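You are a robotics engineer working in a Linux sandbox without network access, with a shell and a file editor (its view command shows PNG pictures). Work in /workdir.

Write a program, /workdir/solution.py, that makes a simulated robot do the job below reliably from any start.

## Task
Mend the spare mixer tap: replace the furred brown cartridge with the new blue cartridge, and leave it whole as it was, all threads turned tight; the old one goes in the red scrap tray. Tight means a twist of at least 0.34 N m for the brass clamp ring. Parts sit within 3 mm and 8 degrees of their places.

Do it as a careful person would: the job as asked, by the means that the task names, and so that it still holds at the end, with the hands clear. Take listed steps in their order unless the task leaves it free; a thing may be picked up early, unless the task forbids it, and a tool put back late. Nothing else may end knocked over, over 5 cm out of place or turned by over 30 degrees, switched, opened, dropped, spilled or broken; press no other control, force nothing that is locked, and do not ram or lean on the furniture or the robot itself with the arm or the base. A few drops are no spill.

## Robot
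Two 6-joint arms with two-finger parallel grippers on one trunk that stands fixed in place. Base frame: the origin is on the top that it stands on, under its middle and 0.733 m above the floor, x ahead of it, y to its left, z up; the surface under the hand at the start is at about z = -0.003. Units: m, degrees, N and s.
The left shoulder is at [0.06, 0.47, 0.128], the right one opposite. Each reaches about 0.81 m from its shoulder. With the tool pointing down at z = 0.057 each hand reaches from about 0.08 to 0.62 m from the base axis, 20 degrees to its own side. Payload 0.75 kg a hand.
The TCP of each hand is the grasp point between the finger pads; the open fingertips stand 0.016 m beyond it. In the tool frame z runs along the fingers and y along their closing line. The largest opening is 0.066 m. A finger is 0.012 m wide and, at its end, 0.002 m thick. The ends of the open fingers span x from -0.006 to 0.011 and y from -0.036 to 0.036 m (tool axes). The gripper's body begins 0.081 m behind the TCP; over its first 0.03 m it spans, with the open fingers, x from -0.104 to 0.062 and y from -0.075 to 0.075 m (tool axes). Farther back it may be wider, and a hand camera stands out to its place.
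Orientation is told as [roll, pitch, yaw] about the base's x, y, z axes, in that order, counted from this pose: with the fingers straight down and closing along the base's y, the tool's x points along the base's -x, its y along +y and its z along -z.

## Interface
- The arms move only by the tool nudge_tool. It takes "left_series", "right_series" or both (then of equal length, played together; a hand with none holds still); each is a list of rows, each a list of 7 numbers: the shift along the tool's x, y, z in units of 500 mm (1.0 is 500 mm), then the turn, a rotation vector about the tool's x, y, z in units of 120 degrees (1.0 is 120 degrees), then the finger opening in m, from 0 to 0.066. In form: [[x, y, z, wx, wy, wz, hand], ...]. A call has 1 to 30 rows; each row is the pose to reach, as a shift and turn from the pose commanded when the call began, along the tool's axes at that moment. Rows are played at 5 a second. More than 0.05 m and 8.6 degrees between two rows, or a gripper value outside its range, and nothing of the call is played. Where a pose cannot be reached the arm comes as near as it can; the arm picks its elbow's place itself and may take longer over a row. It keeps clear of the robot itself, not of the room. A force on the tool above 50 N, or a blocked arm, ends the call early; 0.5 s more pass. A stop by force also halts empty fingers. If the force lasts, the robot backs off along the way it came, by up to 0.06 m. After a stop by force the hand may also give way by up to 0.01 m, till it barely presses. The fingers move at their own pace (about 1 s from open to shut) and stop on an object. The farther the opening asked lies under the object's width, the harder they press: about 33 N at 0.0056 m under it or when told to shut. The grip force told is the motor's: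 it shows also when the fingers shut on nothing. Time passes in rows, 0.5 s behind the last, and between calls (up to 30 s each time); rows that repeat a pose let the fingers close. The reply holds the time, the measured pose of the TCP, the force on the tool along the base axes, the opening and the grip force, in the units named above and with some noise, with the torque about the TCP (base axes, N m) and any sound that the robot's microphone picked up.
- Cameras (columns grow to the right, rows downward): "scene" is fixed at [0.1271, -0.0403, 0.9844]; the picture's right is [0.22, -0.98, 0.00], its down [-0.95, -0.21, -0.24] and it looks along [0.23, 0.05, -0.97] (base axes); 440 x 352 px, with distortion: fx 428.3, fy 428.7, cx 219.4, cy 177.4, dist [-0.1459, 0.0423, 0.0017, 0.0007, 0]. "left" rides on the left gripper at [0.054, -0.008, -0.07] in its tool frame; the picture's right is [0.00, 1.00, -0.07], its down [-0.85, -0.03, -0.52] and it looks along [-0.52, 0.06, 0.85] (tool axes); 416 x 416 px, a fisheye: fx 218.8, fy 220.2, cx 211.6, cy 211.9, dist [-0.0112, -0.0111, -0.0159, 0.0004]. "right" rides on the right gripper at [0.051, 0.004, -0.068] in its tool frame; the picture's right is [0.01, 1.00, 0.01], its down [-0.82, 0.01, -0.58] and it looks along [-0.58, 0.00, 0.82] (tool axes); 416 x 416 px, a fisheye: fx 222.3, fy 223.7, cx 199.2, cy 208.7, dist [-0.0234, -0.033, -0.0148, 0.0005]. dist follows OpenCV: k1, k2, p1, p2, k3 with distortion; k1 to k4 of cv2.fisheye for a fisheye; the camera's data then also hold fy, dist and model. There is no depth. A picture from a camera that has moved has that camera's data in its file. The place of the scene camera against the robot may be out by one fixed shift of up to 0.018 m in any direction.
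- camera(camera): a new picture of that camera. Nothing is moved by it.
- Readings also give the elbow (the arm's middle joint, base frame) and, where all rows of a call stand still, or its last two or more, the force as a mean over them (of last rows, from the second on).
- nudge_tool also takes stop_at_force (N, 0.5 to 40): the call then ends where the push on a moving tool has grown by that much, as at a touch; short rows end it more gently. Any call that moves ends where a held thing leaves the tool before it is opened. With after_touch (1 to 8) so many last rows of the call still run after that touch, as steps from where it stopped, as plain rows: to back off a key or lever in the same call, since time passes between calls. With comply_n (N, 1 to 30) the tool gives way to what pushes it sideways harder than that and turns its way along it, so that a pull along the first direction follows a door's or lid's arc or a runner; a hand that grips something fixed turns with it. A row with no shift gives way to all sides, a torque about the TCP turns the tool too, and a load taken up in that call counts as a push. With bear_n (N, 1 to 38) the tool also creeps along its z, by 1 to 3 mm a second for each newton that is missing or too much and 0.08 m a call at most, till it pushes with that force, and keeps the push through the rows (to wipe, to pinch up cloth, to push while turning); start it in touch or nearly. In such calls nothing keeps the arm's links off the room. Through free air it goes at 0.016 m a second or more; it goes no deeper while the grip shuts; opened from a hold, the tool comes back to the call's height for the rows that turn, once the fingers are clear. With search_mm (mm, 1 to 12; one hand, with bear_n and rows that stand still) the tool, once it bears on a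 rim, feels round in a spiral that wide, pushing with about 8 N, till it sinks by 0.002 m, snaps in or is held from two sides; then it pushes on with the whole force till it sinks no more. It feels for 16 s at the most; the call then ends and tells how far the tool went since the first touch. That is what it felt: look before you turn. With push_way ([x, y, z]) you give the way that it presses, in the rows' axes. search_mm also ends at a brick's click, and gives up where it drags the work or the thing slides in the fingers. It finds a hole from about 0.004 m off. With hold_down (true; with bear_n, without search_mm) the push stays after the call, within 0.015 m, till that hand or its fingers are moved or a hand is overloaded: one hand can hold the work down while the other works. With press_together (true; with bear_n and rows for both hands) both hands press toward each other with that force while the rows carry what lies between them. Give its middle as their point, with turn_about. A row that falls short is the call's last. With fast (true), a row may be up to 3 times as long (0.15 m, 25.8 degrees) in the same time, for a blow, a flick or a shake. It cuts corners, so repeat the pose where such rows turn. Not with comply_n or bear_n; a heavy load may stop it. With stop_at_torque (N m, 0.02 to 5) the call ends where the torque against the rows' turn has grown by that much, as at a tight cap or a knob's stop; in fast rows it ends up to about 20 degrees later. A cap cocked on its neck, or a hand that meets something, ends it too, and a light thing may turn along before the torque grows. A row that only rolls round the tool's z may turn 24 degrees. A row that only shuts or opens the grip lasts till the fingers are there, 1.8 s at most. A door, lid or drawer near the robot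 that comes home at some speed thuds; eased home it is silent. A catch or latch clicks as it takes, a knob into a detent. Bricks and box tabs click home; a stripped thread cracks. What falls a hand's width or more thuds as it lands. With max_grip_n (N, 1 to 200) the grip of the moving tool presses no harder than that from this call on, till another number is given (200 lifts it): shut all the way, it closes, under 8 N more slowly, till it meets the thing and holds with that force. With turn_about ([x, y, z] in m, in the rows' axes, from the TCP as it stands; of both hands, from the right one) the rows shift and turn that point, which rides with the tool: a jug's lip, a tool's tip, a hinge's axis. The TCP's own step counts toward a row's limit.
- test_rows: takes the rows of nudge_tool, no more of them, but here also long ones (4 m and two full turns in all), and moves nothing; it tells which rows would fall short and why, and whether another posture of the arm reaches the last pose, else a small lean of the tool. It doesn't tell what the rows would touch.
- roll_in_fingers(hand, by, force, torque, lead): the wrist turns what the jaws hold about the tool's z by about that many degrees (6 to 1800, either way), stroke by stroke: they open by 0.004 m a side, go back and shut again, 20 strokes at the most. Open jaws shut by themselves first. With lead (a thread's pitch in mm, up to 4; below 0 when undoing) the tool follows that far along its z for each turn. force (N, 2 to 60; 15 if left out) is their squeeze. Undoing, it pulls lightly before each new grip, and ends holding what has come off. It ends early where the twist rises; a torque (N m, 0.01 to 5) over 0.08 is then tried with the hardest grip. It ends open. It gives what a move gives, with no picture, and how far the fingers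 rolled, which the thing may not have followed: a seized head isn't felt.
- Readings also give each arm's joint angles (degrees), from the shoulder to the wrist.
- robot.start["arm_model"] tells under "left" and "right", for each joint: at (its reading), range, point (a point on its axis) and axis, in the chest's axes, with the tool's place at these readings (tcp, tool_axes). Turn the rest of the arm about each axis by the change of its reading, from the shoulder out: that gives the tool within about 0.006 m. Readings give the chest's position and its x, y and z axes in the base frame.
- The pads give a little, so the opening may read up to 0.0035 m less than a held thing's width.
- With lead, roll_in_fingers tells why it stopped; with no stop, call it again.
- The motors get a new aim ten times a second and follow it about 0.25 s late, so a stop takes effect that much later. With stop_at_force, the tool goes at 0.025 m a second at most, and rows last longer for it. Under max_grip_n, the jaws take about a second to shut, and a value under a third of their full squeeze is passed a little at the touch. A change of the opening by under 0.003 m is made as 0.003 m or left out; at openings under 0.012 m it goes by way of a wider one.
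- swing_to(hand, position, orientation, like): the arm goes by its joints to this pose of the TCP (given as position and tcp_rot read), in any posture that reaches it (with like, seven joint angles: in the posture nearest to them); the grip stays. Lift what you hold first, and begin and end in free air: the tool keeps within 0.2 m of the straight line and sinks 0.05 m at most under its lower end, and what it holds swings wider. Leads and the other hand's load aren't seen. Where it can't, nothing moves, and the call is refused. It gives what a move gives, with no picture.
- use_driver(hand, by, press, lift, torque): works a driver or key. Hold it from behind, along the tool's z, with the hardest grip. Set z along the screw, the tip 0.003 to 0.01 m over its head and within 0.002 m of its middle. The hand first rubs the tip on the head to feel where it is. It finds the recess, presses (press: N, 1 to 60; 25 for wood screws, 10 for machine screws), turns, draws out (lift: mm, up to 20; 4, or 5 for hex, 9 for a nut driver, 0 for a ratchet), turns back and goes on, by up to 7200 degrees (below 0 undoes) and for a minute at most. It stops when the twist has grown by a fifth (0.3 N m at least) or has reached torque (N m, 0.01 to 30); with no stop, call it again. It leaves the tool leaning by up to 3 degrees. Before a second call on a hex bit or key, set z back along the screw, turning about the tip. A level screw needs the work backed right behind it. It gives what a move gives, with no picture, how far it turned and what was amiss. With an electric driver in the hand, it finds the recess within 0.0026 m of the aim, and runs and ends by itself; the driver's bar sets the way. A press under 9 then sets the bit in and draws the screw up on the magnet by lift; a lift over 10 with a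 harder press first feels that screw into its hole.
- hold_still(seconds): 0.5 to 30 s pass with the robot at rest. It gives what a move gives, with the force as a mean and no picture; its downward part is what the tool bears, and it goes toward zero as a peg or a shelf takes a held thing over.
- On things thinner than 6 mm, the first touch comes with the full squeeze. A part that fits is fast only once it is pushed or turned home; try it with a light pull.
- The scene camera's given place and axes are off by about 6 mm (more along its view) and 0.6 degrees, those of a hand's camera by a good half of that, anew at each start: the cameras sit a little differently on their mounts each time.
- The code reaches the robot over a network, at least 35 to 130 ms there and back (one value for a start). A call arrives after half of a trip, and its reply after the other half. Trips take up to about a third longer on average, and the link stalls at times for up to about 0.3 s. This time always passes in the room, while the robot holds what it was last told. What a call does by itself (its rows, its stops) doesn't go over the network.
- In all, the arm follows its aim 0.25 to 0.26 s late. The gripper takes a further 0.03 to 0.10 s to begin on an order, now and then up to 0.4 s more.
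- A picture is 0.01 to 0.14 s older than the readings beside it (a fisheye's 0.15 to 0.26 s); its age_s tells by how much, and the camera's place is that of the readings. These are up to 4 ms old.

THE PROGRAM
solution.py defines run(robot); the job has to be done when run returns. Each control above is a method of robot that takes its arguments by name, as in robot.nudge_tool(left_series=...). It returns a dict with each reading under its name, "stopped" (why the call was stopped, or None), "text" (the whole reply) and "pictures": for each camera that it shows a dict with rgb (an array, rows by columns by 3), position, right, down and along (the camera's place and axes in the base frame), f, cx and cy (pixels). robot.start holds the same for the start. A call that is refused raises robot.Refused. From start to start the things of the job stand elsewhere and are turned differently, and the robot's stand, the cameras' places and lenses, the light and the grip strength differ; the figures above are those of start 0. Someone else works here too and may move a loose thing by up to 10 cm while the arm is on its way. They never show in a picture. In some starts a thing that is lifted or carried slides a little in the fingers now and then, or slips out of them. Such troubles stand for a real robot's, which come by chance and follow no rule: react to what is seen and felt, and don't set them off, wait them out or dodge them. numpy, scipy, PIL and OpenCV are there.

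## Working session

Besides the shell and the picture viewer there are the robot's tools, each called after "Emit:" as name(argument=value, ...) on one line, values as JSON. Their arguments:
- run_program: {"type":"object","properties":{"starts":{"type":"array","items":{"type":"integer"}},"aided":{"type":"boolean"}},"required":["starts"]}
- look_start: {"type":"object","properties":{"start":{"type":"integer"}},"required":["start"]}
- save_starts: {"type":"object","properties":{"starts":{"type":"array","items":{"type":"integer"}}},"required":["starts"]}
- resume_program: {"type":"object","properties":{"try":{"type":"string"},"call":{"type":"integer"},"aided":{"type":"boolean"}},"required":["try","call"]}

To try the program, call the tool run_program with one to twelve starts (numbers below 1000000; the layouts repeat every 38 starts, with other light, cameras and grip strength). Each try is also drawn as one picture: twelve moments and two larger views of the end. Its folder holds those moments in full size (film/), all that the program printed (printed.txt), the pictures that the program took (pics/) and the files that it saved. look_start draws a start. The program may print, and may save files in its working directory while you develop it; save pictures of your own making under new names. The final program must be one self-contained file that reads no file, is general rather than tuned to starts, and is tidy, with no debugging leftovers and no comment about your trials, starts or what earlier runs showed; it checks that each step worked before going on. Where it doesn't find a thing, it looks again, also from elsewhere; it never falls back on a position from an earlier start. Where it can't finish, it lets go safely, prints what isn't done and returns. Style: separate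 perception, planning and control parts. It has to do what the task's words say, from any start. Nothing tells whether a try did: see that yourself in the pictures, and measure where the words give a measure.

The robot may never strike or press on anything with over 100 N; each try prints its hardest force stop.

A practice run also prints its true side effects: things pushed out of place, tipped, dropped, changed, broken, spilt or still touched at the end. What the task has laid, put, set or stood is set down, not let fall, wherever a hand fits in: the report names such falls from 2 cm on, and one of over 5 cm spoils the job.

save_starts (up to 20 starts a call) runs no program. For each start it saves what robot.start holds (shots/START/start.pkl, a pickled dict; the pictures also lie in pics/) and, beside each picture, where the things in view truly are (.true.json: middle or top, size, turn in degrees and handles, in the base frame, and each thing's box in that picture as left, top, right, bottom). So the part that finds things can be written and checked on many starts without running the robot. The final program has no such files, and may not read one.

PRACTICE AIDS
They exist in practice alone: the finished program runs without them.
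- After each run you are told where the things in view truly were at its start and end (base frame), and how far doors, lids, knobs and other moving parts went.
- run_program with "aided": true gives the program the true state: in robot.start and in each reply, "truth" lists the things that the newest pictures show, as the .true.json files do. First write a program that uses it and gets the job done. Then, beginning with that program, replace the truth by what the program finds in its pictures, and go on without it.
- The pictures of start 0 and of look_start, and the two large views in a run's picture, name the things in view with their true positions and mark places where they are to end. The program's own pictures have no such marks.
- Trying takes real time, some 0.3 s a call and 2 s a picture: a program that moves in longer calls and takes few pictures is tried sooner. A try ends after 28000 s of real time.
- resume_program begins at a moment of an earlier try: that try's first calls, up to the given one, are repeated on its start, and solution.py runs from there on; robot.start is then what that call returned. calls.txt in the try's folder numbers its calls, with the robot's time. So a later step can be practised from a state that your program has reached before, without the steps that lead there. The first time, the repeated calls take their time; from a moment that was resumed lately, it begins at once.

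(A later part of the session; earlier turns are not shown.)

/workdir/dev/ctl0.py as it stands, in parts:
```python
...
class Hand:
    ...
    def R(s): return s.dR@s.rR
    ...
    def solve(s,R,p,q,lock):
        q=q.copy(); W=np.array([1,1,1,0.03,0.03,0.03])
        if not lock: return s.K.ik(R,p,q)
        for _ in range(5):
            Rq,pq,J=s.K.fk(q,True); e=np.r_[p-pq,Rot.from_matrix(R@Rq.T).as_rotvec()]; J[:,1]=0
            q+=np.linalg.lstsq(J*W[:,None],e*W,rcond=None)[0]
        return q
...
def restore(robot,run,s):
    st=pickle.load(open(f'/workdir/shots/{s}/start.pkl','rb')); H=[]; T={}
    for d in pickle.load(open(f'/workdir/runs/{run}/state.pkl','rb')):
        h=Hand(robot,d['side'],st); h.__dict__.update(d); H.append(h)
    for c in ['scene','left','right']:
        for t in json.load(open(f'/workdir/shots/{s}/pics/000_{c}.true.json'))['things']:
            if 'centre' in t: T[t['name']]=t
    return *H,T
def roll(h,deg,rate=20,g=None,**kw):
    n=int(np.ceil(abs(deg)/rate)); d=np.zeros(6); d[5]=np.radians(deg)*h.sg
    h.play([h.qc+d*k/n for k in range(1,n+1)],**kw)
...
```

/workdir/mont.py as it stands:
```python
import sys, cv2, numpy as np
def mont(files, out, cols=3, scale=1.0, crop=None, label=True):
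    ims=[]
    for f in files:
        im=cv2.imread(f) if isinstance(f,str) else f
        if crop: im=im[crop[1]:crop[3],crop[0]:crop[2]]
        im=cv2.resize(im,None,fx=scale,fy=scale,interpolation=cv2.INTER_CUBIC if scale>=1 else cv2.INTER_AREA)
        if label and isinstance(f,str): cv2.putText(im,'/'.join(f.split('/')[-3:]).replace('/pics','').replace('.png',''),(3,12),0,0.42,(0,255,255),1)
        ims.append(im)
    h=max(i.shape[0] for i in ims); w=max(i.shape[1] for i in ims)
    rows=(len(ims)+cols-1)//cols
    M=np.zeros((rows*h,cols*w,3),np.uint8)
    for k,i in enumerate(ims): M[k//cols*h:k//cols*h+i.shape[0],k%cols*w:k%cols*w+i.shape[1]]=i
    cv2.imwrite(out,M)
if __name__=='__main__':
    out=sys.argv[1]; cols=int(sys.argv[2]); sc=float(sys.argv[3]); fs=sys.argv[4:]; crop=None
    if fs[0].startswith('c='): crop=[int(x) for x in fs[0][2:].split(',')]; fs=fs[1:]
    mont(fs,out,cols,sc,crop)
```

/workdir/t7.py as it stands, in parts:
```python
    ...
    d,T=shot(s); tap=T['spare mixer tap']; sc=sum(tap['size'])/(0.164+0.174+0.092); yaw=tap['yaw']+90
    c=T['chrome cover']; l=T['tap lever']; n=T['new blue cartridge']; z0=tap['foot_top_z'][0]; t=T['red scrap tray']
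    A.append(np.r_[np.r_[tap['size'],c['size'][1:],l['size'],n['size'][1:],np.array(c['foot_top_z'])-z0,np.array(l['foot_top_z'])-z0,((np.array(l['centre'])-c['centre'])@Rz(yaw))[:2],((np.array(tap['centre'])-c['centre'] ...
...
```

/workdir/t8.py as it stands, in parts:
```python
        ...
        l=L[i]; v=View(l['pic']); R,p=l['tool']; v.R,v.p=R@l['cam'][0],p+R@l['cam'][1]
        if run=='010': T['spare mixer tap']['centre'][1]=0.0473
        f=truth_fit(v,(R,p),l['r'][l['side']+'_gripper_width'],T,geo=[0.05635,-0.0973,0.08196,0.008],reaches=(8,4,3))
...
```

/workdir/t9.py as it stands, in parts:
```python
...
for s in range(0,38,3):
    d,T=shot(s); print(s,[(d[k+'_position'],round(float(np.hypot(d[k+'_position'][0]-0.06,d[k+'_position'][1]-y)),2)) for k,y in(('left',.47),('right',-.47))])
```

```bash
mkdir -p /workdir/src && cd /workdir && cat > src/a_model.py <<'E'
"""Replace the cartridge of a mixer tap with a two-armed robot.

The lever, the cover and the clamp ring come off and wait on the work board, the old cartridge
goes into the scrap tray, the new one is keyed into the bore, and the tap is put together again.

The arms' own readings are coarse, so each hand camera is placed against the edges of the board
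and of the tap's base plate, and a held part is measured in the fingers before it is fitted.

Sections: geometry, models, perception, planning, control, job.
Lengths are in metres and angles in degrees, but for joint angles and rotation vectors (radians).
"""
import itertools
from dataclasses import dataclass, field

import cv2
import numpy as np
from scipy import ndimage
from scipy.optimize import least_squares
from scipy.spatial.transform import Rotation

MM = 0.001
UP = np.array([0.0, 0.0, 1.0])
DOWNWARD = np.diag([-1.0, 1.0, -1.0])


class Failure(Exception):
    """A step could not be done."""


class Dropped(Failure):
    """A part has left the fingers."""


# ======================================================================================
# Geometry
# ======================================================================================

def turn(axes, degrees):
    return Rotation.from_euler(axes, degrees, degrees=True).as_matrix()


def rotvec(matrix):
    return Rotation.from_matrix(matrix).as_rotvec()


def unit(vectors):
    return vectors / (np.linalg.norm(vectors, axis=-1, keepdims=True) + 1e-12)


def wrap(degrees, period=360):
    return (degrees + period / 2) % period - period / 2


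def flat_length(vectors):
    return np.linalg.norm(np.asarray(vectors)[..., :2], axis=-1)


def flat_grid(xs, ys, z=0.0):
    x, y = np.meshgrid(xs, ys, indexing="ij")
    return np.stack([x, y, np.full_like(x, z)], -1)


class Pose:
    """A rigid placement with axes R and origin p; calling it maps points out of its frame."""

    def __init__(self, R=np.eye(3), p=(0, 0, 0)):
        self.R = np.array(R, float)
        self.p = np.array(p, float)

    def __call__(self, points):
        return np.asarray(points, float) @ self.R.T + self.p

    def __matmul__(self, other):
        return Pose(self.R @ other.R, self(other.p))

    def moved(self, shift=(0, 0, 0), rotation=(0, 0, 0)):
        return Pose(Rotation.from_rotvec(rotation).as_matrix() @ self.R, self.p + shift)

    def raised(self, height):
        return self.moved(height * UP)

    @property
    def inverse(self):
        return Pose(self.R.T, -self.R.T @ self.p)

    @property
    def yaw(self):
        return np.degrees(np.arctan2(-self.R[0, 1], self.R[1, 1]))

    @property
    def tilt(self):
        return np.degrees(np.arccos(np.clip(self.R[2, 2], -1, 1)))


def upright(position, yaw):
    return Pose(turn("z", yaw), position)


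# ======================================================================================
# Models: convex pieces at nominal size, listed from the bottom up
# ======================================================================================

def lathe(*profile, at=(0, 0)):
    """A solid of revolution from (radius, height) pairs in mm."""
    a = np.linspace(0, 2 * np.pi, 48, endpoint=False)
    return MM * np.vstack([np.stack([at[0] + r * np.cos(a), at[1] + r * np.sin(a), 0 * a + z], 1)
                           for r, z in profile])


def block(xs, ys, zs):
    """All combinations of the given coordinates in mm."""
    return MM * np.array(list(itertools.product(xs, ys, zs)), float)


@dataclass(eq=False)
class Part:
    """A part of the tap. Its origin is the middle of its underside."""
    name: str
    pieces: list
    radius: float
    height: float
    seat: float                                  # height of the underside above the board, fitted
    entry: float                                 # the same where the last tight fit begins
    tips: float                                  # fingertips above the underside in a grasp
    marks: list = field(default_factory=list)    # flat features on its top


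STEM = block((-5.5, 5.5), (-5.5, 5.5), (46, 67))
CARTRIDGE = [lathe((15, 0), (15, 34)), lathe((10.5, 34), (10.5, 46)), STEM]
LEVER_ARM = np.vstack([block([-19], (-12, 12), (19, 26)), block([-83.7], (-12, 12), (24, 31))])

OLD = Part("old cartridge", CARTRIDGE, 15 * MM, 67 * MM, seat=70 * MM, entry=90 * MM, tips=23 * MM)
NEW = Part("new cartridge", CARTRIDGE, 15 * MM, 67 * MM, seat=70 * MM, entry=90 * MM, tips=22 * MM)
RING = Part("clamp ring", [lathe((23, 0), (23, 23)), lathe((23, 23))], 23.5 * MM, 23 * MM,
            seat=84 * MM, entry=96 * MM, tips=1 * MM, marks=[lathe((11.5, 23))])
COVER = Part("cover", [lathe((27, 0), (27, 28), (26, 31.5), (24, 34), (20, 35.5))], 27 * MM, 35.5 * MM,
             seat=78 * MM, entry=107 * MM, tips=6 * MM, marks=[lathe((13, 35.5))])
LEVER = Part("lever", [lathe((21, 0), (21, 28)), LEVER_ARM, lathe((21, 28), (19, 30))], 21 * MM, 31.5 * MM,
             seat=120 * MM, entry=137 * MM, tips=4 * MM,
             marks=[lathe((2.2, 30), at=(-8, y)) for y in (-4.5, 4.5)])

PLATE_SIDES = MM * np.array([54.9, 80, 94.2, 80])     # from the tap's axis along +x, +y, -x, -y
PLATE_TOP = 9.6 * MM
PLATE = block(np.linspace(-95, 55, 5), np.linspace(-80, 80, 5), (0, 10))
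TAP_BODY = [lathe((31, 10), (27, 14), (27, 78), (20, 90)), block((-116, -60, 0), (-15, 15), (30, 57))]
SIDE_NORMALS = np.array([[1.0, 0, 0], [0, 1, 0], [-1, 0, 0], [0, -1, 0]])

TRAY_FLOOR = 4 * MM
TRAY_RIM = 22 * MM
THREAD_PITCH = 1.5 * MM

FINGERTIP = np.array([5, 0, 16]) * MM
FULL_OPENING = 66 * MM
# A finger's silhouette lines in the tool frame, y outward from its pad: start, end, inward, samples.
FINGER_LINES = [((10.3, 2.7, 14.2), (16.36, 15.8, -16), (-1, 0, -0.3), 24),
                ((8.0, 0.02, 16.1), (2.2, -0.09, 15.85), (0, 0, -1), 8),
                ((-0.37, 0.11, 14.2), (-11.32, 3.2, -16), (1, 0, 0), 24)]
# A finger's cross-sections: z, half width, thickness.
FINGER_SECTIONS = [(18, 11, 3), (-10, 16, 14), (-35, 20, 26), (-50, 26, 40), (-80, 30, 50)]


def finger_pieces(opening):
    half = opening / 2 / MM
    return [np.vstack([block((-x, 0, x), (side * half, side * (half + y)), [z]) for z, x, y in pair])
            for side in (-1, 1) for pair in zip(FINGER_SECTIONS, FINGER_SECTIONS[1:])]
E
cat > src/b_view.py <<'E'


# ======================================================================================
# Perception: pictures
# ======================================================================================

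class View:
    """A fisheye picture with the camera's pose as it was read and as it is believed to be."""
    ANGLE_LIMIT = 1.15

    def __init__(self, picture):
        self.rgb = np.asarray(picture["rgb"], np.float32)
        self.focal = np.array([picture["f"], picture["fy"]])
        self.centre = np.array([picture["cx"], picture["cy"]])
        self.lens = np.r_[np.array(picture["dist"])[::-1], 1.0]
        axes = np.array([picture["right"], picture["down"], picture["along"]]).T
        self.read = Pose(Rotation.from_matrix(axes).as_matrix(), picture["position"])
        self.pose = self.read
        rows, columns = np.indices(self.rgb.shape[:2])
        radius = flat_length((np.stack([columns, rows], -1) - self.centre) / self.focal)
        self.hidden = radius > self.distort(np.radians(63))
        logs = np.log(cv2.GaussianBlur(self.rgb, (0, 0), 1.0) + 12.0)
        self.tint = np.stack([logs[..., 1] - logs[..., 0], logs[..., 1] - logs[..., 2], logs.mean(-1)], -1)
        self.off_board = None

    def distort(self, angle):
        inner = np.minimum(angle, self.ANGLE_LIMIT)
        return inner * np.polyval(self.lens, inner * inner) + 0.5 * (angle - inner)

    def project(self, points, pose=None):
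        pose = pose or self.pose
        local = (points - pose.p) @ pose.R
        across = np.hypot(local[..., 0], local[..., 1]) + 1e-12
        stretch = self.distort(np.arctan2(across, local[..., 2])) / across
        return local[..., :2] * stretch[..., None] * self.focal + self.centre

    def on_plane(self, pixels, height):
        """Where the rays through these pixels meet a level plane."""
        offsets = (np.asarray(pixels, float) - self.centre) / self.focal
        table = np.linspace(0, self.ANGLE_LIMIT, 400)
        angle = np.interp(flat_length(offsets), self.distort(table), table)[..., None]
        rays = np.concatenate([unit(offsets) * np.sin(angle), np.cos(angle)], -1) @ self.pose.R.T
        return self.pose.p + rays * (height - self.pose.p[2]) / np.minimum(rays[..., 2:], -0.05)

    def cover(self, pieces, margin=1):
        """Mask of the pixels that convex pieces cover."""
        mask = np.zeros(self.hidden.shape, np.uint8)
        for piece in pieces:
            pixels = np.round(np.clip(self.project(piece), -2000, 2000)).astype(np.int32)
            cv2.fillConvexPoly(mask, cv2.convexHull(pixels), 1)
        return cv2.dilate(mask, np.ones((2 * margin + 1,) * 2, np.uint8)) > 0

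    def learn_board_colour(self, points):
        """Set off_board, below 1 where a pixel has the commonest greenish tint among these points."""
        pixels = self.project(points)[None]
        tints = sample(self.tint, pixels)[sample(~self.hidden, pixels) > 0.99]
        tints = tints[(tints[:, 2] > np.log(55)) & (tints[:, 2] < np.log(215))]
        if len(tints) < 20:
            self.off_board = np.full(self.hidden.shape, 9.0)
            return
        spread = np.array([0.03, 0.04, 0.2])
        seeds = tints[::5]
        density = np.exp(-0.5 * (((seeds[:, None] - tints) / spread) ** 2).sum(-1)).sum(1)
        mode = seeds[np.argmax(density * np.exp(4 * seeds[:, 0]))]
        for _ in range(4):
            mode = np.average(tints, axis=0, weights=np.exp(-0.5 * (((tints - mode) / spread) ** 2).sum(-1)))
        d = self.tint - mode
        shade = d[..., 2] / np.where(d[..., 2] > 0, 0.4, 0.75)
        self.off_board = np.sqrt((d[..., 0] / 0.075) ** 2 + (d[..., 1] / 0.11) ** 2 + shade ** 2)

    def board_votes(self, points):
        """+1 where the bare board shows at a grid of points, -1 where something else does, else 0."""
        return sample(np.clip((0.9 - self.off_board) / 0.3, -1, 1) * ~self.hidden, self.project(points))


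def sample(image, pixels):
    pixels = np.asarray(pixels, np.float32)
    return cv2.remap(np.asarray(image, np.float32), pixels[..., 0], pixels[..., 1], cv2.INTER_LINEAR)


def edge_normals(view, points, tangents, inward, pose=None):
    """Pixels of edge points and their normals in the picture, pointing against `inward`."""
    pixels = view.project(points, pose)
    normals = unit(view.project(points + 1e-4 * tangents, pose) - pixels)[:, ::-1] * [-1, 1]
    towards = view.project(points + 1e-4 * inward, pose) - pixels
    return pixels, -normals * np.sign((towards * normals).sum(1, keepdims=True))


def find_edges(view, unlike, hidden, pixels, normals, reach):
    """Search along the normals for where a colour ends (`unlike` rises past 1): found, pixels."""
    steps = np.arange(-reach - 5, reach + 5.01, 0.5)
    lines = pixels[:, None] + steps[None, :, None] * normals[:, None]
    along = (normals[:, ::-1] * [-1, 1])[:, None]
    colours = sum(sample(view.rgb, lines + k * along) for k in (-1, 0, 0, 1))
    slope = np.linalg.norm(ndimage.gaussian_filter1d(colours, 1.2, axis=1, order=1), axis=2)
    alike = np.clip((1.1 - sample(unlike, lines)) / 0.5, 0, 1)
    drop = ndimage.correlate1d(alike, np.r_[np.ones(6), np.zeros(5), -np.ones(6)] / 6, axis=1, mode="nearest")
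    blocked = ndimage.maximum_filter1d(sample(~hidden, lines) < 0.99, 13, axis=1)
    drop[blocked | (np.abs(steps) > reach)] = -1
    each = np.arange(len(pixels))
    best = np.argmax(drop - 0.15 * (steps / reach) ** 2, axis=1)
    found = drop[each, best] > 0.6
    best = np.argmax(slope * (np.abs(steps - steps[best, None]) <= 2), axis=1).clip(1, len(steps) - 2)
    before, peak, after = (slope[each, best + k] for k in (-1, 0, 1))
    found &= (peak >= before) & (peak >= after)
    offsets = steps[best] + 0.25 * (before - after) / np.minimum(before - 2 * peak + after, -1e-6)
    return found, pixels + offsets[:, None] * normals


def calibrate_mount(view, mount, opening):
    """Correct the camera's pose on the tool from the outline of the open fingers."""
    points, tangents, inward = [], [], []
    for side, (start, end, way_in, count) in itertools.product((-1, 1), FINGER_LINES):
        start, end = MM * np.array([start, end]) * [1, side, 1] + [0, side * opening / 2, 0]
        points += list(np.linspace(start, end, count))
        tangents += [unit(end - start)] * count
        inward += [way_in] * count
    edges = np.array(points), np.array(tangents), np.array(inward)
    points = edges[0]

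    light = cv2.GaussianBlur(view.rgb.max(-1), (0, 0), 0.7)
    logs = np.log(cv2.GaussianBlur(light, (0, 0), 1.0) + 10)
    normals = edge_normals(view, *edges, mount)[1]
    shifts = block(*[range(-10, 11)] * 3)
    pixels, out = view.project(points[::2] - shifts[:, None], mount), 2.5 * normals[::2]
    contrast = np.clip(sample(logs, pixels + out) - sample(logs, pixels - out), -0.3, 0.7).mean(1)
    change = np.r_[shifts[np.argmax(contrast)], np.zeros(4)]

    inside = view.project(points, mount.moved(change[:3])) - 4 * normals
    dark = np.percentile(sample(light, inside[None]), 70)
    unlike = np.clip((light - dark) / (0.4 * dark + 8), 0, 9)
    for reach in (5, 3):
        pixels, normals = edge_normals(view, *edges, mount.moved(change[:3], change[3:6]))
        found, pixels = find_edges(view, unlike, view.hidden, pixels, normals, reach)

        def misfit(x):
            gaps = ((view.project(points, mount.moved(x[:3], x[3:6])) - pixels) * normals).sum(1)
            return np.r_[gaps[found] + x[6], 75 * x[:3], 67 * reach * x[3:6], reach * x[6]]

        change = least_squares(misfit, change, loss="soft_l1", f_scale=reach / 10,
                               x_scale=[MM] * 3 + [0.005] * 3 + [0.3]).x
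    return mount.moved(change[:3], change[3:6])
E
cat > src/c_scene.py <<'E'


# ======================================================================================
# Perception: the board and the tap
# ======================================================================================

def rectangle_edges(pose, sides, height, count=40):
    """Points, tangents and outward normals round a level rectangle."""
    tangents = np.roll(SIDE_NORMALS, -1, axis=0)
    points = [SIDE_NORMALS[k] * sides[k] + height * UP
              + np.linspace(3 * MM - sides[k - 1], sides[(k + 1) % 4] - 3 * MM, count)[:, None] * tangents[k]
              for k in range(4)]
    return (pose(np.vstack(points)), np.repeat(tangents, count, 0) @ pose.R.T,
            np.repeat(SIDE_NORMALS, count, 0) @ pose.R.T)


@dataclass
class Scene:
    """What is known of the work. The tap's frame stands on the board, with the spout along -x."""
    tap: Pose
    scale: float = 1.0
    board: Pose = None
    board_sides: np.ndarray = None
    tray: Pose = None
    tray_sides: np.ndarray = None
    fitted: list = field(default_factory=lambda: [OLD, RING, COVER, LEVER])
    loose: dict = field(default_factory=dict)

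    @property
    def level(self):
        return self.tap.p[2]

    def placed(self, pieces, pose):
        return [pose(piece * self.scale) for piece in pieces]

    def on_axis(self, nominal_height):
        return self.tap.raised(nominal_height * self.scale)

    def tap_pieces(self):
        pieces = self.placed(TAP_BODY, self.tap)
        for part in self.fitted:
            pieces += self.placed(part.pieces, self.on_axis(part.seat))
        return pieces

    def loose_pieces(self, but=None):
        return [piece for part, pose in self.loose.items() if part is not but
                for piece in self.placed(part.pieces, pose)]

    def tray_pieces(self):
        if self.tray is None:
            return []
        return [np.vstack([rectangle_edges(self.tray, self.tray_sides, z, 4)[0] for z in (0, TRAY_RIM)])]

    def board_points(self):
        if self.board is None:
            return self.tap(flat_grid(np.linspace(-0.17, 0.1, 30), np.linspace(-0.26, 0.26, 50))).reshape(-1, 3)
        ahead, left, behind, right = self.board_sides
        return self.board(flat_grid(np.linspace(-behind, ahead, 30), np.linspace(-right, left, 60))).reshape(-1, 3)

    def board_margin(self, points):
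        """How far inside the board's edge the points lie."""
        return (self.board_sides - self.board.inverse(points) @ SIDE_NORMALS.T).min(-1)

    def edges(self, change=np.zeros(8)):
        """Edges of the bare board (round the plate first) with the way into it, after a trial change."""
        tap = self.tap.moved([*change[:2], 0], change[2] * UP)
        plate = rectangle_edges(tap, PLATE_SIDES * self.scale, PLATE_TOP * self.scale)
        if self.board is None:
            return plate
        points, tangents, outward = rectangle_edges(self.board.moved(rotation=change[3] * UP),
                                                    self.board_sides + change[4:], 0)
        return tuple(map(np.vstack, zip(plate, (points, tangents, -outward))))

    def apply(self, change):
        self.tap = self.tap.moved([*change[:2], 0], change[2] * UP)
        if self.board is not None:
            self.board = self.board.moved(rotation=change[3] * UP)
            self.board_sides = self.board_sides + change[4:]


def adjust(scene, views, reaches, camera_doubt, tap_doubt=(1e-6, 1e-4), board_doubt=(1e-6, 1e-4)):
    """Fit the cameras, the tap and the board to the edges seen; each doubt is (metres, degrees).

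    Returns how many points of the plate's and of the board's edge were in view and how many fit.
    """
    doubt = np.r_[[tap_doubt[0]] * 2, np.radians([tap_doubt[1], board_doubt[1]]), [board_doubt[0]] * 4,
                  np.tile(np.repeat([camera_doubt[0], np.radians(camera_doubt[1])], 3), len(views))]
    total = np.zeros(len(doubt))
    for reach in reaches:
        matches = []
        for view in views:
            hidden = view.hidden | view.cover(scene.tap_pieces() + scene.loose_pieces() + scene.tray_pieces())
            pixels, normals = edge_normals(view, *scene.edges())
            in_view = sample(~ndimage.maximum_filter(hidden, 9, cval=True, mode="constant"), pixels[None])[0] > 0.99
            matches.append((in_view, normals, *find_edges(view, view.off_board, hidden, pixels, normals, reach)))

        def gaps(x):
            points = scene.edges(x[:8])[0]
            return np.array([((view.project(points, view.pose.moved(c[:3], c[3:])) - pixels) * normals).sum(1)
                             for view, c, (_, normals, _, pixels) in zip(views, x[8:].reshape(-1, 6), matches)])

        found = np.array([match[2] for match in matches])
        change = np.zeros(len(doubt))
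        start = gaps(change)[found]
        slopes = np.array([(gaps(step)[found] - start) / 1e-6 for step in 1e-6 * np.eye(len(doubt))]).T
        for softness in np.geomspace(reach, max(0.5, reach / 8), 8):
            weights = 2 / (1 + ((start + slopes @ change) / softness) ** 2)
            change = -np.linalg.solve(slopes.T * weights @ slopes + np.diag(doubt ** -2.0),
                                      slopes.T * weights @ start + total / doubt ** 2)
        fits = found & (np.abs(gaps(change)) < 1)
        total += change
        scene.apply(change[:8])
        for view, c in zip(views, change[8:].reshape(-1, 6)):
            view.pose = view.pose.moved(c[:3], c[3:])
    in_view = np.array([match[0] for match in matches]) | fits
    return [flags.reshape(len(views), -1, 160).sum((0, 2)) for flags in (in_view, fits)]


def search_plate(view, level, scales):
    """The tap's pose and scale from the plate-shaped gap in the board's colour."""
    cell = 4 * MM
    span = np.arange(-100, 101) * cell
    stencil = flat_grid(span[65:-65], span[65:-65])
    spout = (stencil[..., 0] < 0) & (np.abs(stencil[..., 1]) < 20 * MM)
    best = (-np.inf, None, None)
    for yaw in range(-45, 46, 3):
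        points = upright([0.35, 0, level + PLATE_TOP], yaw)(flat_grid(span, span))
        votes = view.board_votes(points)
        for scale in scales:
            outside = (stencil @ SIDE_NORMALS.T - PLATE_SIDES * scale).max(-1)
            rim, band = (outside < 0) & (outside > -16 * MM), (outside > 0) & (outside < 16 * MM) & ~spout
            template = band / band.sum() - 0.7 * rim / rim.sum() - 0.5 * (outside < 0) / (outside < 0).sum()
            scores = cv2.filter2D(votes, -1, template, borderType=cv2.BORDER_CONSTANT)
            if scores.max() > best[0]:
                x, y, _ = points.reshape(-1, 3)[scores.argmax()]
                best = (scores.max(), upright([x, y, level], yaw), scale)
    return best[1:]


def search_board(scene, views):
    """Set the board's rectangle roughly, from views that are placed against the tap."""
    xs, ys = np.arange(-0.28, 0.28, 4 * MM), np.arange(-0.42, 0.42, 4 * MM)
    best = -np.inf
    for yaw in range(-30, 31, 2):
        board = upright(scene.tap.p, scene.tap.yaw + yaw)
        votes = np.clip(sum(np.maximum(view.board_votes(board(flat_grid(xs, ys))), -0.5) for view in views), -1, 1)
        rows, columns = slice(len(xs) // 2 - 30, len(xs) // 2 + 15), None
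        for _ in range(2):
            columns = widest_run(votes[rows].sum(0), 45)
            rows = widest_run(votes[:, columns].sum(1), 15)
        if votes[rows, columns].sum() > best:
            best = votes[rows, columns].sum()
            scene.board = board
            scene.board_sides = np.array([xs[rows][-1], ys[columns][-1], -xs[rows][0], -ys[columns][0]]) + 2 * MM


def widest_run(profile, least):
    """The stretch with the largest sum that reaches at least so far to both sides of the middle."""
    low, high = len(profile) // 2 - least, len(profile) // 2 + least
    return slice(low - np.argmax(np.cumsum(profile[low::-1])), high + np.argmax(np.cumsum(profile[high:])) + 1)


def register(view):
    """Place a view against a tap of nominal size at the origin; tells whether the plate was found."""
    view.pose = view.read
    view.learn_board_colour(flat_grid(np.linspace(0.2, 0.42, 30), np.linspace(-0.25, 0.25, 60)).reshape(-1, 3))
    scene = Scene(*search_plate(view, 0.0, (0.86, 0.93, 1.0, 1.07, 1.14)))
    view.learn_board_colour(scene.board_points())
    in_view, fits = adjust(scene, [view], (8, 5, 3), camera_doubt=(0.02, 3))
    relative = scene.tap.inverse @ view.pose
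    view.pose = Pose(relative.R, relative.p / scene.scale)
    return fits[0] >= max(45, 0.55 * in_view[0])


def survey(groups):
    """Build the scene from registered views, one group per hand; the cameras' travel gives its scale."""
    views = sum(groups, [])
    scene = Scene(Pose())
    search_board(scene, views)
    adjust(scene, views, (12, 8, 5, 3), camera_doubt=(0.02, 3), board_doubt=(0.02, 3))

    def centred(poses):
        places = np.array([pose.p for pose in poses]) @ [1, 1j, 0]
        return places - places.mean()

    seen = np.concatenate([centred([view.pose for view in group]) for group in groups])
    read = np.concatenate([centred([view.read for view in group]) for group in groups])
    ratio = np.vdot(seen, read) / np.vdot(seen, seen)
    scene.scale, axes = abs(ratio), turn("z", np.degrees(np.angle(ratio)))
    scene.tap = Pose(axes, np.mean([view.read.p - scene.scale * axes @ view.pose.p for view in views], axis=0))
    scene.board = scene.tap @ scene.board
    scene.board_sides = scene.board_sides * scene.scale
    for view in views:
        view.pose = scene.tap @ Pose(view.pose.R, view.pose.p * scene.scale)
    return scene


def track(scene, view):
    """Correct a view's pose, and the tap's if it has slid; tells whether the tap was seen well."""
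    believed, tap = view.pose, scene.tap
    view.learn_board_colour(scene.board_points())
    for attempt in range(3):
        view.pose, scene.tap = believed, tap
        if attempt == 2:
            scene.tap = search_plate(view, scene.level, [scene.scale])[0]
        in_view, fits = adjust(scene, [view], (22, 10, 5, 3) if attempt else (8, 4, 3),
                               camera_doubt=(4 * MM, 1.0) if attempt else (1.5 * MM, 0.3),
                               tap_doubt=(10 * MM, 5) if attempt else (0.7 * MM, 0.5))
        if in_view[0] < 45:
            scene.tap = tap
            return False
        if fits[0] >= 0.6 * in_view[0]:
            return True
    view.pose, scene.tap = believed, tap
    return False
E
cat > lib.py <<'E'
import glob,pickle,json,sys,time
for _f in sorted(glob.glob('/workdir/src/[a-y]_*.py')): exec(compile(open(_f).read(),_f,'exec'))
sys.path.insert(0,'/workdir')
from mont import mont
np.set_printoptions(precision=2,suppress=True,linewidth=200)
def shot(s):
    d=pickle.load(open(f'/workdir/shots/{s}/start.pkl','rb')); T={}
    for c in ['scene','left','right']:
        for t in json.load(open(f'/workdir/shots/{s}/pics/000_{c}.true.json'))['things']:
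            if 'centre' in t: T[t['name']]=t
    return d,T
def true_tap(T):
    t=T['spare mixer tap']; s=sum(t['size'])/0.42; return upright([*t['centre'][:2],t['foot_top_z'][0]],t['yaw']+90)@Pose(p=[0.03023*s,0,0]),s
def canvas(v,K=2): return cv2.resize(v.rgb[...,::-1].astype(np.uint8),None,fx=K,fy=K,interpolation=cv2.INTER_CUBIC)
def dots(im,uv,K=2,col=(0,0,255),r=1):
    for p in np.reshape(uv,(-1,2)): cv2.circle(im,tuple(np.round((np.clip(p,-99,999)+0.5)*K-0.5).astype(int)),r,col,-1)
    return im
def label(im,t): cv2.putText(im,str(t),(3,14),0,0.5,(0,255,255),1); return im
E
cat > t1.py <<'E'
from lib import *
bad=[]
for s in range(38):
    d,T=shot(s); tap,sc=true_tap(T); o=f'{s}'
    for k in('left','right'):
        v=View(d['pictures'][k]); tool=Pose(turn('xyz',d[k+'_tcp_rot'])@DOWNWARD,d[k+'_position'])
        t=time.time(); m=calibrate_mount(v,tool.inverse@v.read,d[k+'_gripper_width']); v.pose=v.read=tool@m
        v.hidden|=v.cover([tool(p) for p in finger_pieces(0.066)])
        ok=register(v); P=tap@Pose(v.pose.R,v.pose.p*sc)
        o+=f' | {int(ok)} {((P.p-v.read.p)*1000).round()} {np.degrees(rotvec(P.R@v.read.R.T)).round()}'
    print(o)
print(time.time()-t)
E
python t1.py | tr -s ' '
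```

```text
0 | 1 [-3. 12. -5.] [-2. -0. -5.] | 1 [-6. -1. -3.] [-0. -1. -3.]
1 | 1 [ 3. -4. -3.] [-0. -2. -2.] | 1 [ 3. 3. -3.] [-0. -1. -2.]
2 | 1 [12. 17. 1.] [-1. -0. -1.] | 1 [ 7. -1. 5.] [ 1. -0. 1.]
3 | 1 [ 4. 7. -0.] [-1. 2. -2.] | 1 [3. 5. 3.] [-1. -1. -1.]
4 | 1 [10. 0. -2.] [0. 2. 0.] | 1 [ 9. -11. -1.] [-3. 0. 2.]
5 | 1 [-0. 9. -5.] [-0. -1. -0.] | 1 [-5. 6. 8.] [3. 1. 3.]
6 | 1 [ 4. -0. -5.] [ 0. -2. -2.] | 1 [-4. -7. -2.] [ 0. -0. 4.]
7 | 1 [ 3. 10. 0.] [-2. 2. -3.] | 1 [-1. 7. 7.] [1. 3. 1.]
8 | 1 [ 2. 18. -0.] [-1. 1. 0.] | 1 [ 9. -7. -10.] [ 1. -2. -2.]
9 | 1 [-1. 12. -2.] [-1. 0. -3.] | 1 [-17. 9. -2.] [ 1. -1. -0.]
10 | 1 [ -6. 7. -11.] [ 0. -2. -0.] | 1 [16. 18. 7.] [-4. -1. 3.]
11 | 1 [ 4. -8. -2.] [ 1. -3. 3.] | 0 [-85. 247. 59.] [-0. 0. -2.]
12 | 1 [10. 15. -5.] [ 1. -1. -1.] | 1 [ 6. -8. 14.] [-1. 2. -1.]
13 | 1 [2. 4. 1.] [-2. 2. -3.] | 1 [ 1. 10. -1.] [-2. -2. -1.]
14 | 1 [19. -4. 2.] [ 0. 1. -1.] | 1 [ 1. -8. -0.] [-0. 1. 3.]
15 | 1 [0. 1. 2.] [-1. 1. -1.] | 1 [ 5. -1. 11.] [3. 5. 1.]
16 | 1 [-3. -1. -9.] [ 1. -5. 3.] | 1 [ 6. 11. -2.] [-3. -2. 1.]
17 | 1 [-2. -1. -7.] [ 0. -1. 1.] | 1 [ 4. 2. -3.] [-1. -2. 2.]
18 | 1 [8. 5. 3.] [-0. 2. 3.] | 1 [ 3. 1. -0.] [-0. -0. 3.]
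19 | 1 [12. 12. -1.] [ 0. 2. -1.] | 1 [9. 2. 3.] [-1. -1. 5.]
20 | 1 [-2. -6. -3.] [ 0. -1. 0.] | 0 [-24. 101. 66.] [ 1. -2. 8.]
21 | 1 [-8. 7. -2.] [-2. 2. 2.] | 1 [2. 6. 7.] [1. 1. 1.]
22 | 1 [ 1. 20. -8.] [-1. -1. -1.] | 1 [-3. 3. 13.] [-0. 2. -2.]
23 | 1 [12. 6. 6.] [-2. 4. -1.] | 1 [-4. -6. 0.] [1. 1. 2.]
24 | 1 [ 2. -3. -8.] [ 2. -4. -2.] | 1 [ 4. -4. 2.] [-0. 2. 1.]
25 | 1 [-0. 12. -3.] [-2. 2. 1.] | 1 [ 6. -7. 5.] [-2. 3. -0.]
26 | 1 [-15. 4. -3.] [-2. -2. 0.] | 1 [ 4. -5. -3.] [-1. -2. 1.]
27 | 1 [ 6. -5. 4.] [-1. 2. 1.] | 1 [-8. -6. -0.] [ 1. 1. -1.]
28 | 0 [ -26. -429. 11.] [-0. -0. -1.] | 1 [-1. 6. -2.] [ 1. -3. -2.]
29 | 1 [2. 6. 0.] [-3. 3. -2.] | 1 [ 2. -7. 0.] [-0. 0. 0.]
30 | 0 [-186. -56. 17.] [ 0. -0. -8.] | 1 [ 2. -1. -1.] [-2. -1. 1.]
31 | 1 [4. 2. 2.] [-1. 0. -2.] | 1 [-7. -3. 1.] [3. 1. 1.]
32 | 1 [-2. 8. 0.] [-3. 1. 1.] | 1 [ 4. -4. -2.] [-0. -0. -2.]
33 | 1 [ 3. -6. 2.] [ 2. -1. -1.] | 1 [-7. 21. -3.] [-1. -3. 1.]
34 | 1 [ 5. -2. -1.] [ 0. -1. 0.] | 1 [2. 8. 4.] [ 0. -0. -0.]
35 | 1 [ -9. -15. 7.] [-1. 0. -1.] | 1 [-10. -2. 4.] [-1. -0. 1.]
36 | 1 [ 3. 21. -6.] [0. 0. 3.] | 1 [ 6. -6. -1.] [-2. -0. 1.]
37 | 1 [-30. 5. -17.] [ 1. -3. -3.] | 1 [-8. -6. 1.] [ 1. -0. 1.]
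0.4331483840942383
```

```bash
cd /workdir && ls . src dev runs && cat src/a_model.py
```

```text
.:
dev
lib.py
lv.py
mont.py
pics
plot.py
runs
shots
solution.py
src
start0
t1.py
t2.py
t3.py
t4.py
t5.py
t6.py
t7.py
t8.py
t9.py
tl.py
v

dev:
base.py
ctl0.py
e1.py
e2.py
e3.py
e4.py
e5.py
e6.py
e7.py
e8.py
e9.py
kin.py
vis0.py

runs:
003_start0
004_start0
004_start10
004_start2
004_start4
004_start6
004_start9
005_start0
006_start0
007_start0
008_start0
009_start0
010_start0
011_start0
012_start0
013_start0
014_start0
015_start0
016_start0
017_start0
018_start0
019_start0
020_start0
021_start0
022_start0
023_start0

src:
a_model.py
b_view.py
c_scene.py
"""Replace the cartridge of a mixer tap with a two-armed robot.

The lever, the cover and the clamp ring come off and wait on the work board, the old cartridge
goes into the scrap tray, the new one is keyed into the bore, and the tap is put together again.

The arms' own readings are coarse, so each hand camera is placed against the edges of the board
and of the tap's base plate, and a held part is measured in the fingers before it is fitted.

Sections: geometry, models, perception, planning, control, job.
Lengths are in metres and angles in degrees, but for joint angles and rotation vectors (radians).
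"""
import itertools
from dataclasses import dataclass, field

import cv2
import numpy as np
from scipy import ndimage
from scipy.optimize import least_squares
from scipy.spatial.transform import Rotation

MM = 0.001
UP = np.array([0.0, 0.0, 1.0])
DOWNWARD = np.diag([-1.0, 1.0, -1.0])


class Failure(Exception):
    """A step could not be done."""


class Dropped(Failure):
    """A part has left the fingers."""


# ======================================================================================
# Geometry
# ======================================================================================

def turn(axes, degrees):
    return Rotation.from_euler(axes, degrees, degrees=True).as_matrix()


def rotvec(matrix):
    return Rotation.from_matrix(matrix).as_rotvec()


def unit(vectors):
    return vectors / (np.linalg.norm(vectors, axis=-1, keepdims=True) + 1e-12)


def wrap(degrees, period=360):
    return (degrees + period / 2) % period - period / 2


def flat_length(vectors):
    return np.linalg.norm(np.asarray(vectors)[..., :2], axis=-1)


def flat_grid(xs, ys, z=0.0):
    x, y = np.meshgrid(xs, ys, indexing="ij")
    return np.stack([x, y, np.full_like(x, z)], -1)


class Pose:
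    """A rigid placement with axes R and origin p; calling it maps points out of its frame."""

    def __init__(self, R=np.eye(3), p=(0, 0, 0)):
        self.R = np.array(R, float)
        self.p = np.array(p, float)

    def __call__(self, points):
        return np.asarray(points, float) @ self.R.T + self.p

    def __matmul__(self, other):
        return Pose(self.R @ other.R, self(other.p))

    def moved(self, shift=(0, 0, 0), rotation=(0, 0, 0)):
        return Pose(Rotation.from_rotvec(rotation).as_matrix() @ self.R, self.p + shift)

    def raised(self, height):
        return self.moved(height * UP)

    @property
    def inverse(self):
        return Pose(self.R.T, -self.R.T @ self.p)

    @property
    def yaw(self):
        return np.degrees(np.arctan2(-self.R[0, 1], self.R[1, 1]))

    @property
    def tilt(self):
        return np.degrees(np.arccos(np.clip(self.R[2, 2], -1, 1)))


def upright(position, yaw):
    return Pose(turn("z", yaw), position)


# ======================================================================================
# Models: convex pieces at nominal size, listed from the bottom up
# ======================================================================================

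def lathe(*profile, at=(0, 0)):
    """A solid of revolution from (radius, height) pairs in mm."""
    a = np.linspace(0, 2 * np.pi, 48, endpoint=False)
    return MM * np.vstack([np.stack([at[0] + r * np.cos(a), at[1] + r * np.sin(a), 0 * a + z], 1)
                           for r, z in profile])


def block(xs, ys, zs):
    """All combinations of the given coordinates in mm."""
    return MM * np.array(list(itertools.product(xs, ys, zs)), float)


@dataclass(eq=False)
class Part:
    """A part of the tap. Its origin is the middle of its underside."""
    name: str
    pieces: list
    radius: float
    height: float
    seat: float                                  # height of the underside above the board, fitted
    entry: float                                 # the same where the last tight fit begins
    tips: float                                  # fingertips above the underside in a grasp
    marks: list = field(default_factory=list)    # flat features on its top


STEM = block((-5.5, 5.5), (-5.5, 5.5), (46, 67))
CARTRIDGE = [lathe((15, 0), (15, 34)), lathe((10.5, 34), (10.5, 46)), STEM]
LEVER_ARM = np.vstack([block([-19], (-12, 12), (19, 26)), block([-83.7], (-12, 12), (24, 31))])

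OLD = Part("old cartridge", CARTRIDGE, 15 * MM, 67 * MM, seat=70 * MM, entry=90 * MM, tips=23 * MM)
NEW = Part("new cartridge", CARTRIDGE, 15 * MM, 67 * MM, seat=70 * MM, entry=90 * MM, tips=22 * MM)
RING = Part("clamp ring", [lathe((23, 0), (23, 23)), lathe((23, 23))], 23.5 * MM, 23 * MM,
            seat=84 * MM, entry=96 * MM, tips=1 * MM, marks=[lathe((11.5, 23))])
COVER = Part("cover", [lathe((27, 0), (27, 28), (26, 31.5), (24, 34), (20, 35.5))], 27 * MM, 35.5 * MM,
             seat=78 * MM, entry=107 * MM, tips=6 * MM, marks=[lathe((13, 35.5))])
LEVER = Part("lever", [lathe((21, 0), (21, 28)), LEVER_ARM, lathe((21, 28), (19, 30))], 21 * MM, 31.5 * MM,
             seat=120 * MM, entry=137 * MM, tips=4 * MM,
             marks=[lathe((2.2, 30), at=(-8, y)) for y in (-4.5, 4.5)])

PLATE_SIDES = MM * np.array([54.9, 80, 94.2, 80])     # from the tap's axis along +x, +y, -x, -y
PLATE_TOP = 9.6 * MM
PLATE = block(np.linspace(-95, 55, 5), np.linspace(-80, 80, 5), (0, 10))
TAP_BODY = [lathe((31, 10), (27, 14), (27, 78), (20, 90)), block((-116, -60, 0), (-15, 15), (30, 57))]
SIDE_NORMALS = np.array([[1.0, 0, 0], [0, 1, 0], [-1, 0, 0], [0, -1, 0]])

TRAY_FLOOR = 4 * MM
TRAY_RIM = 22 * MM
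THREAD_PITCH = 1.5 * MM

FINGERTIP = np.array([5, 0, 16]) * MM
FULL_OPENING = 66 * MM
# A finger's silhouette lines in the tool frame, y outward from its pad: start, end, inward, samples.
FINGER_LINES = [((10.3, 2.7, 14.2), (16.36, 15.8, -16), (-1, 0, -0.3), 24),
                ((8.0, 0.02, 16.1), (2.2, -0.09, 15.85), (0, 0, -1), 8),
                ((-0.37, 0.11, 14.2), (-11.32, 3.2, -16), (1, 0, 0), 24)]
# A finger's cross-sections: z, half width, thickness.
FINGER_SECTIONS = [(18, 11, 3), (-10, 16, 14), (-35, 20, 26), (-50, 26, 40), (-80, 30, 50)]


def finger_pieces(opening):
    half = opening / 2 / MM
    return [np.vstack([block((-x, 0, x), (side * half, side * (half + y)), [z]) for z, x, y in pair])
            for side in (-1, 1) for pair in zip(FINGER_SECTIONS, FINGER_SECTIONS[1:])]
```

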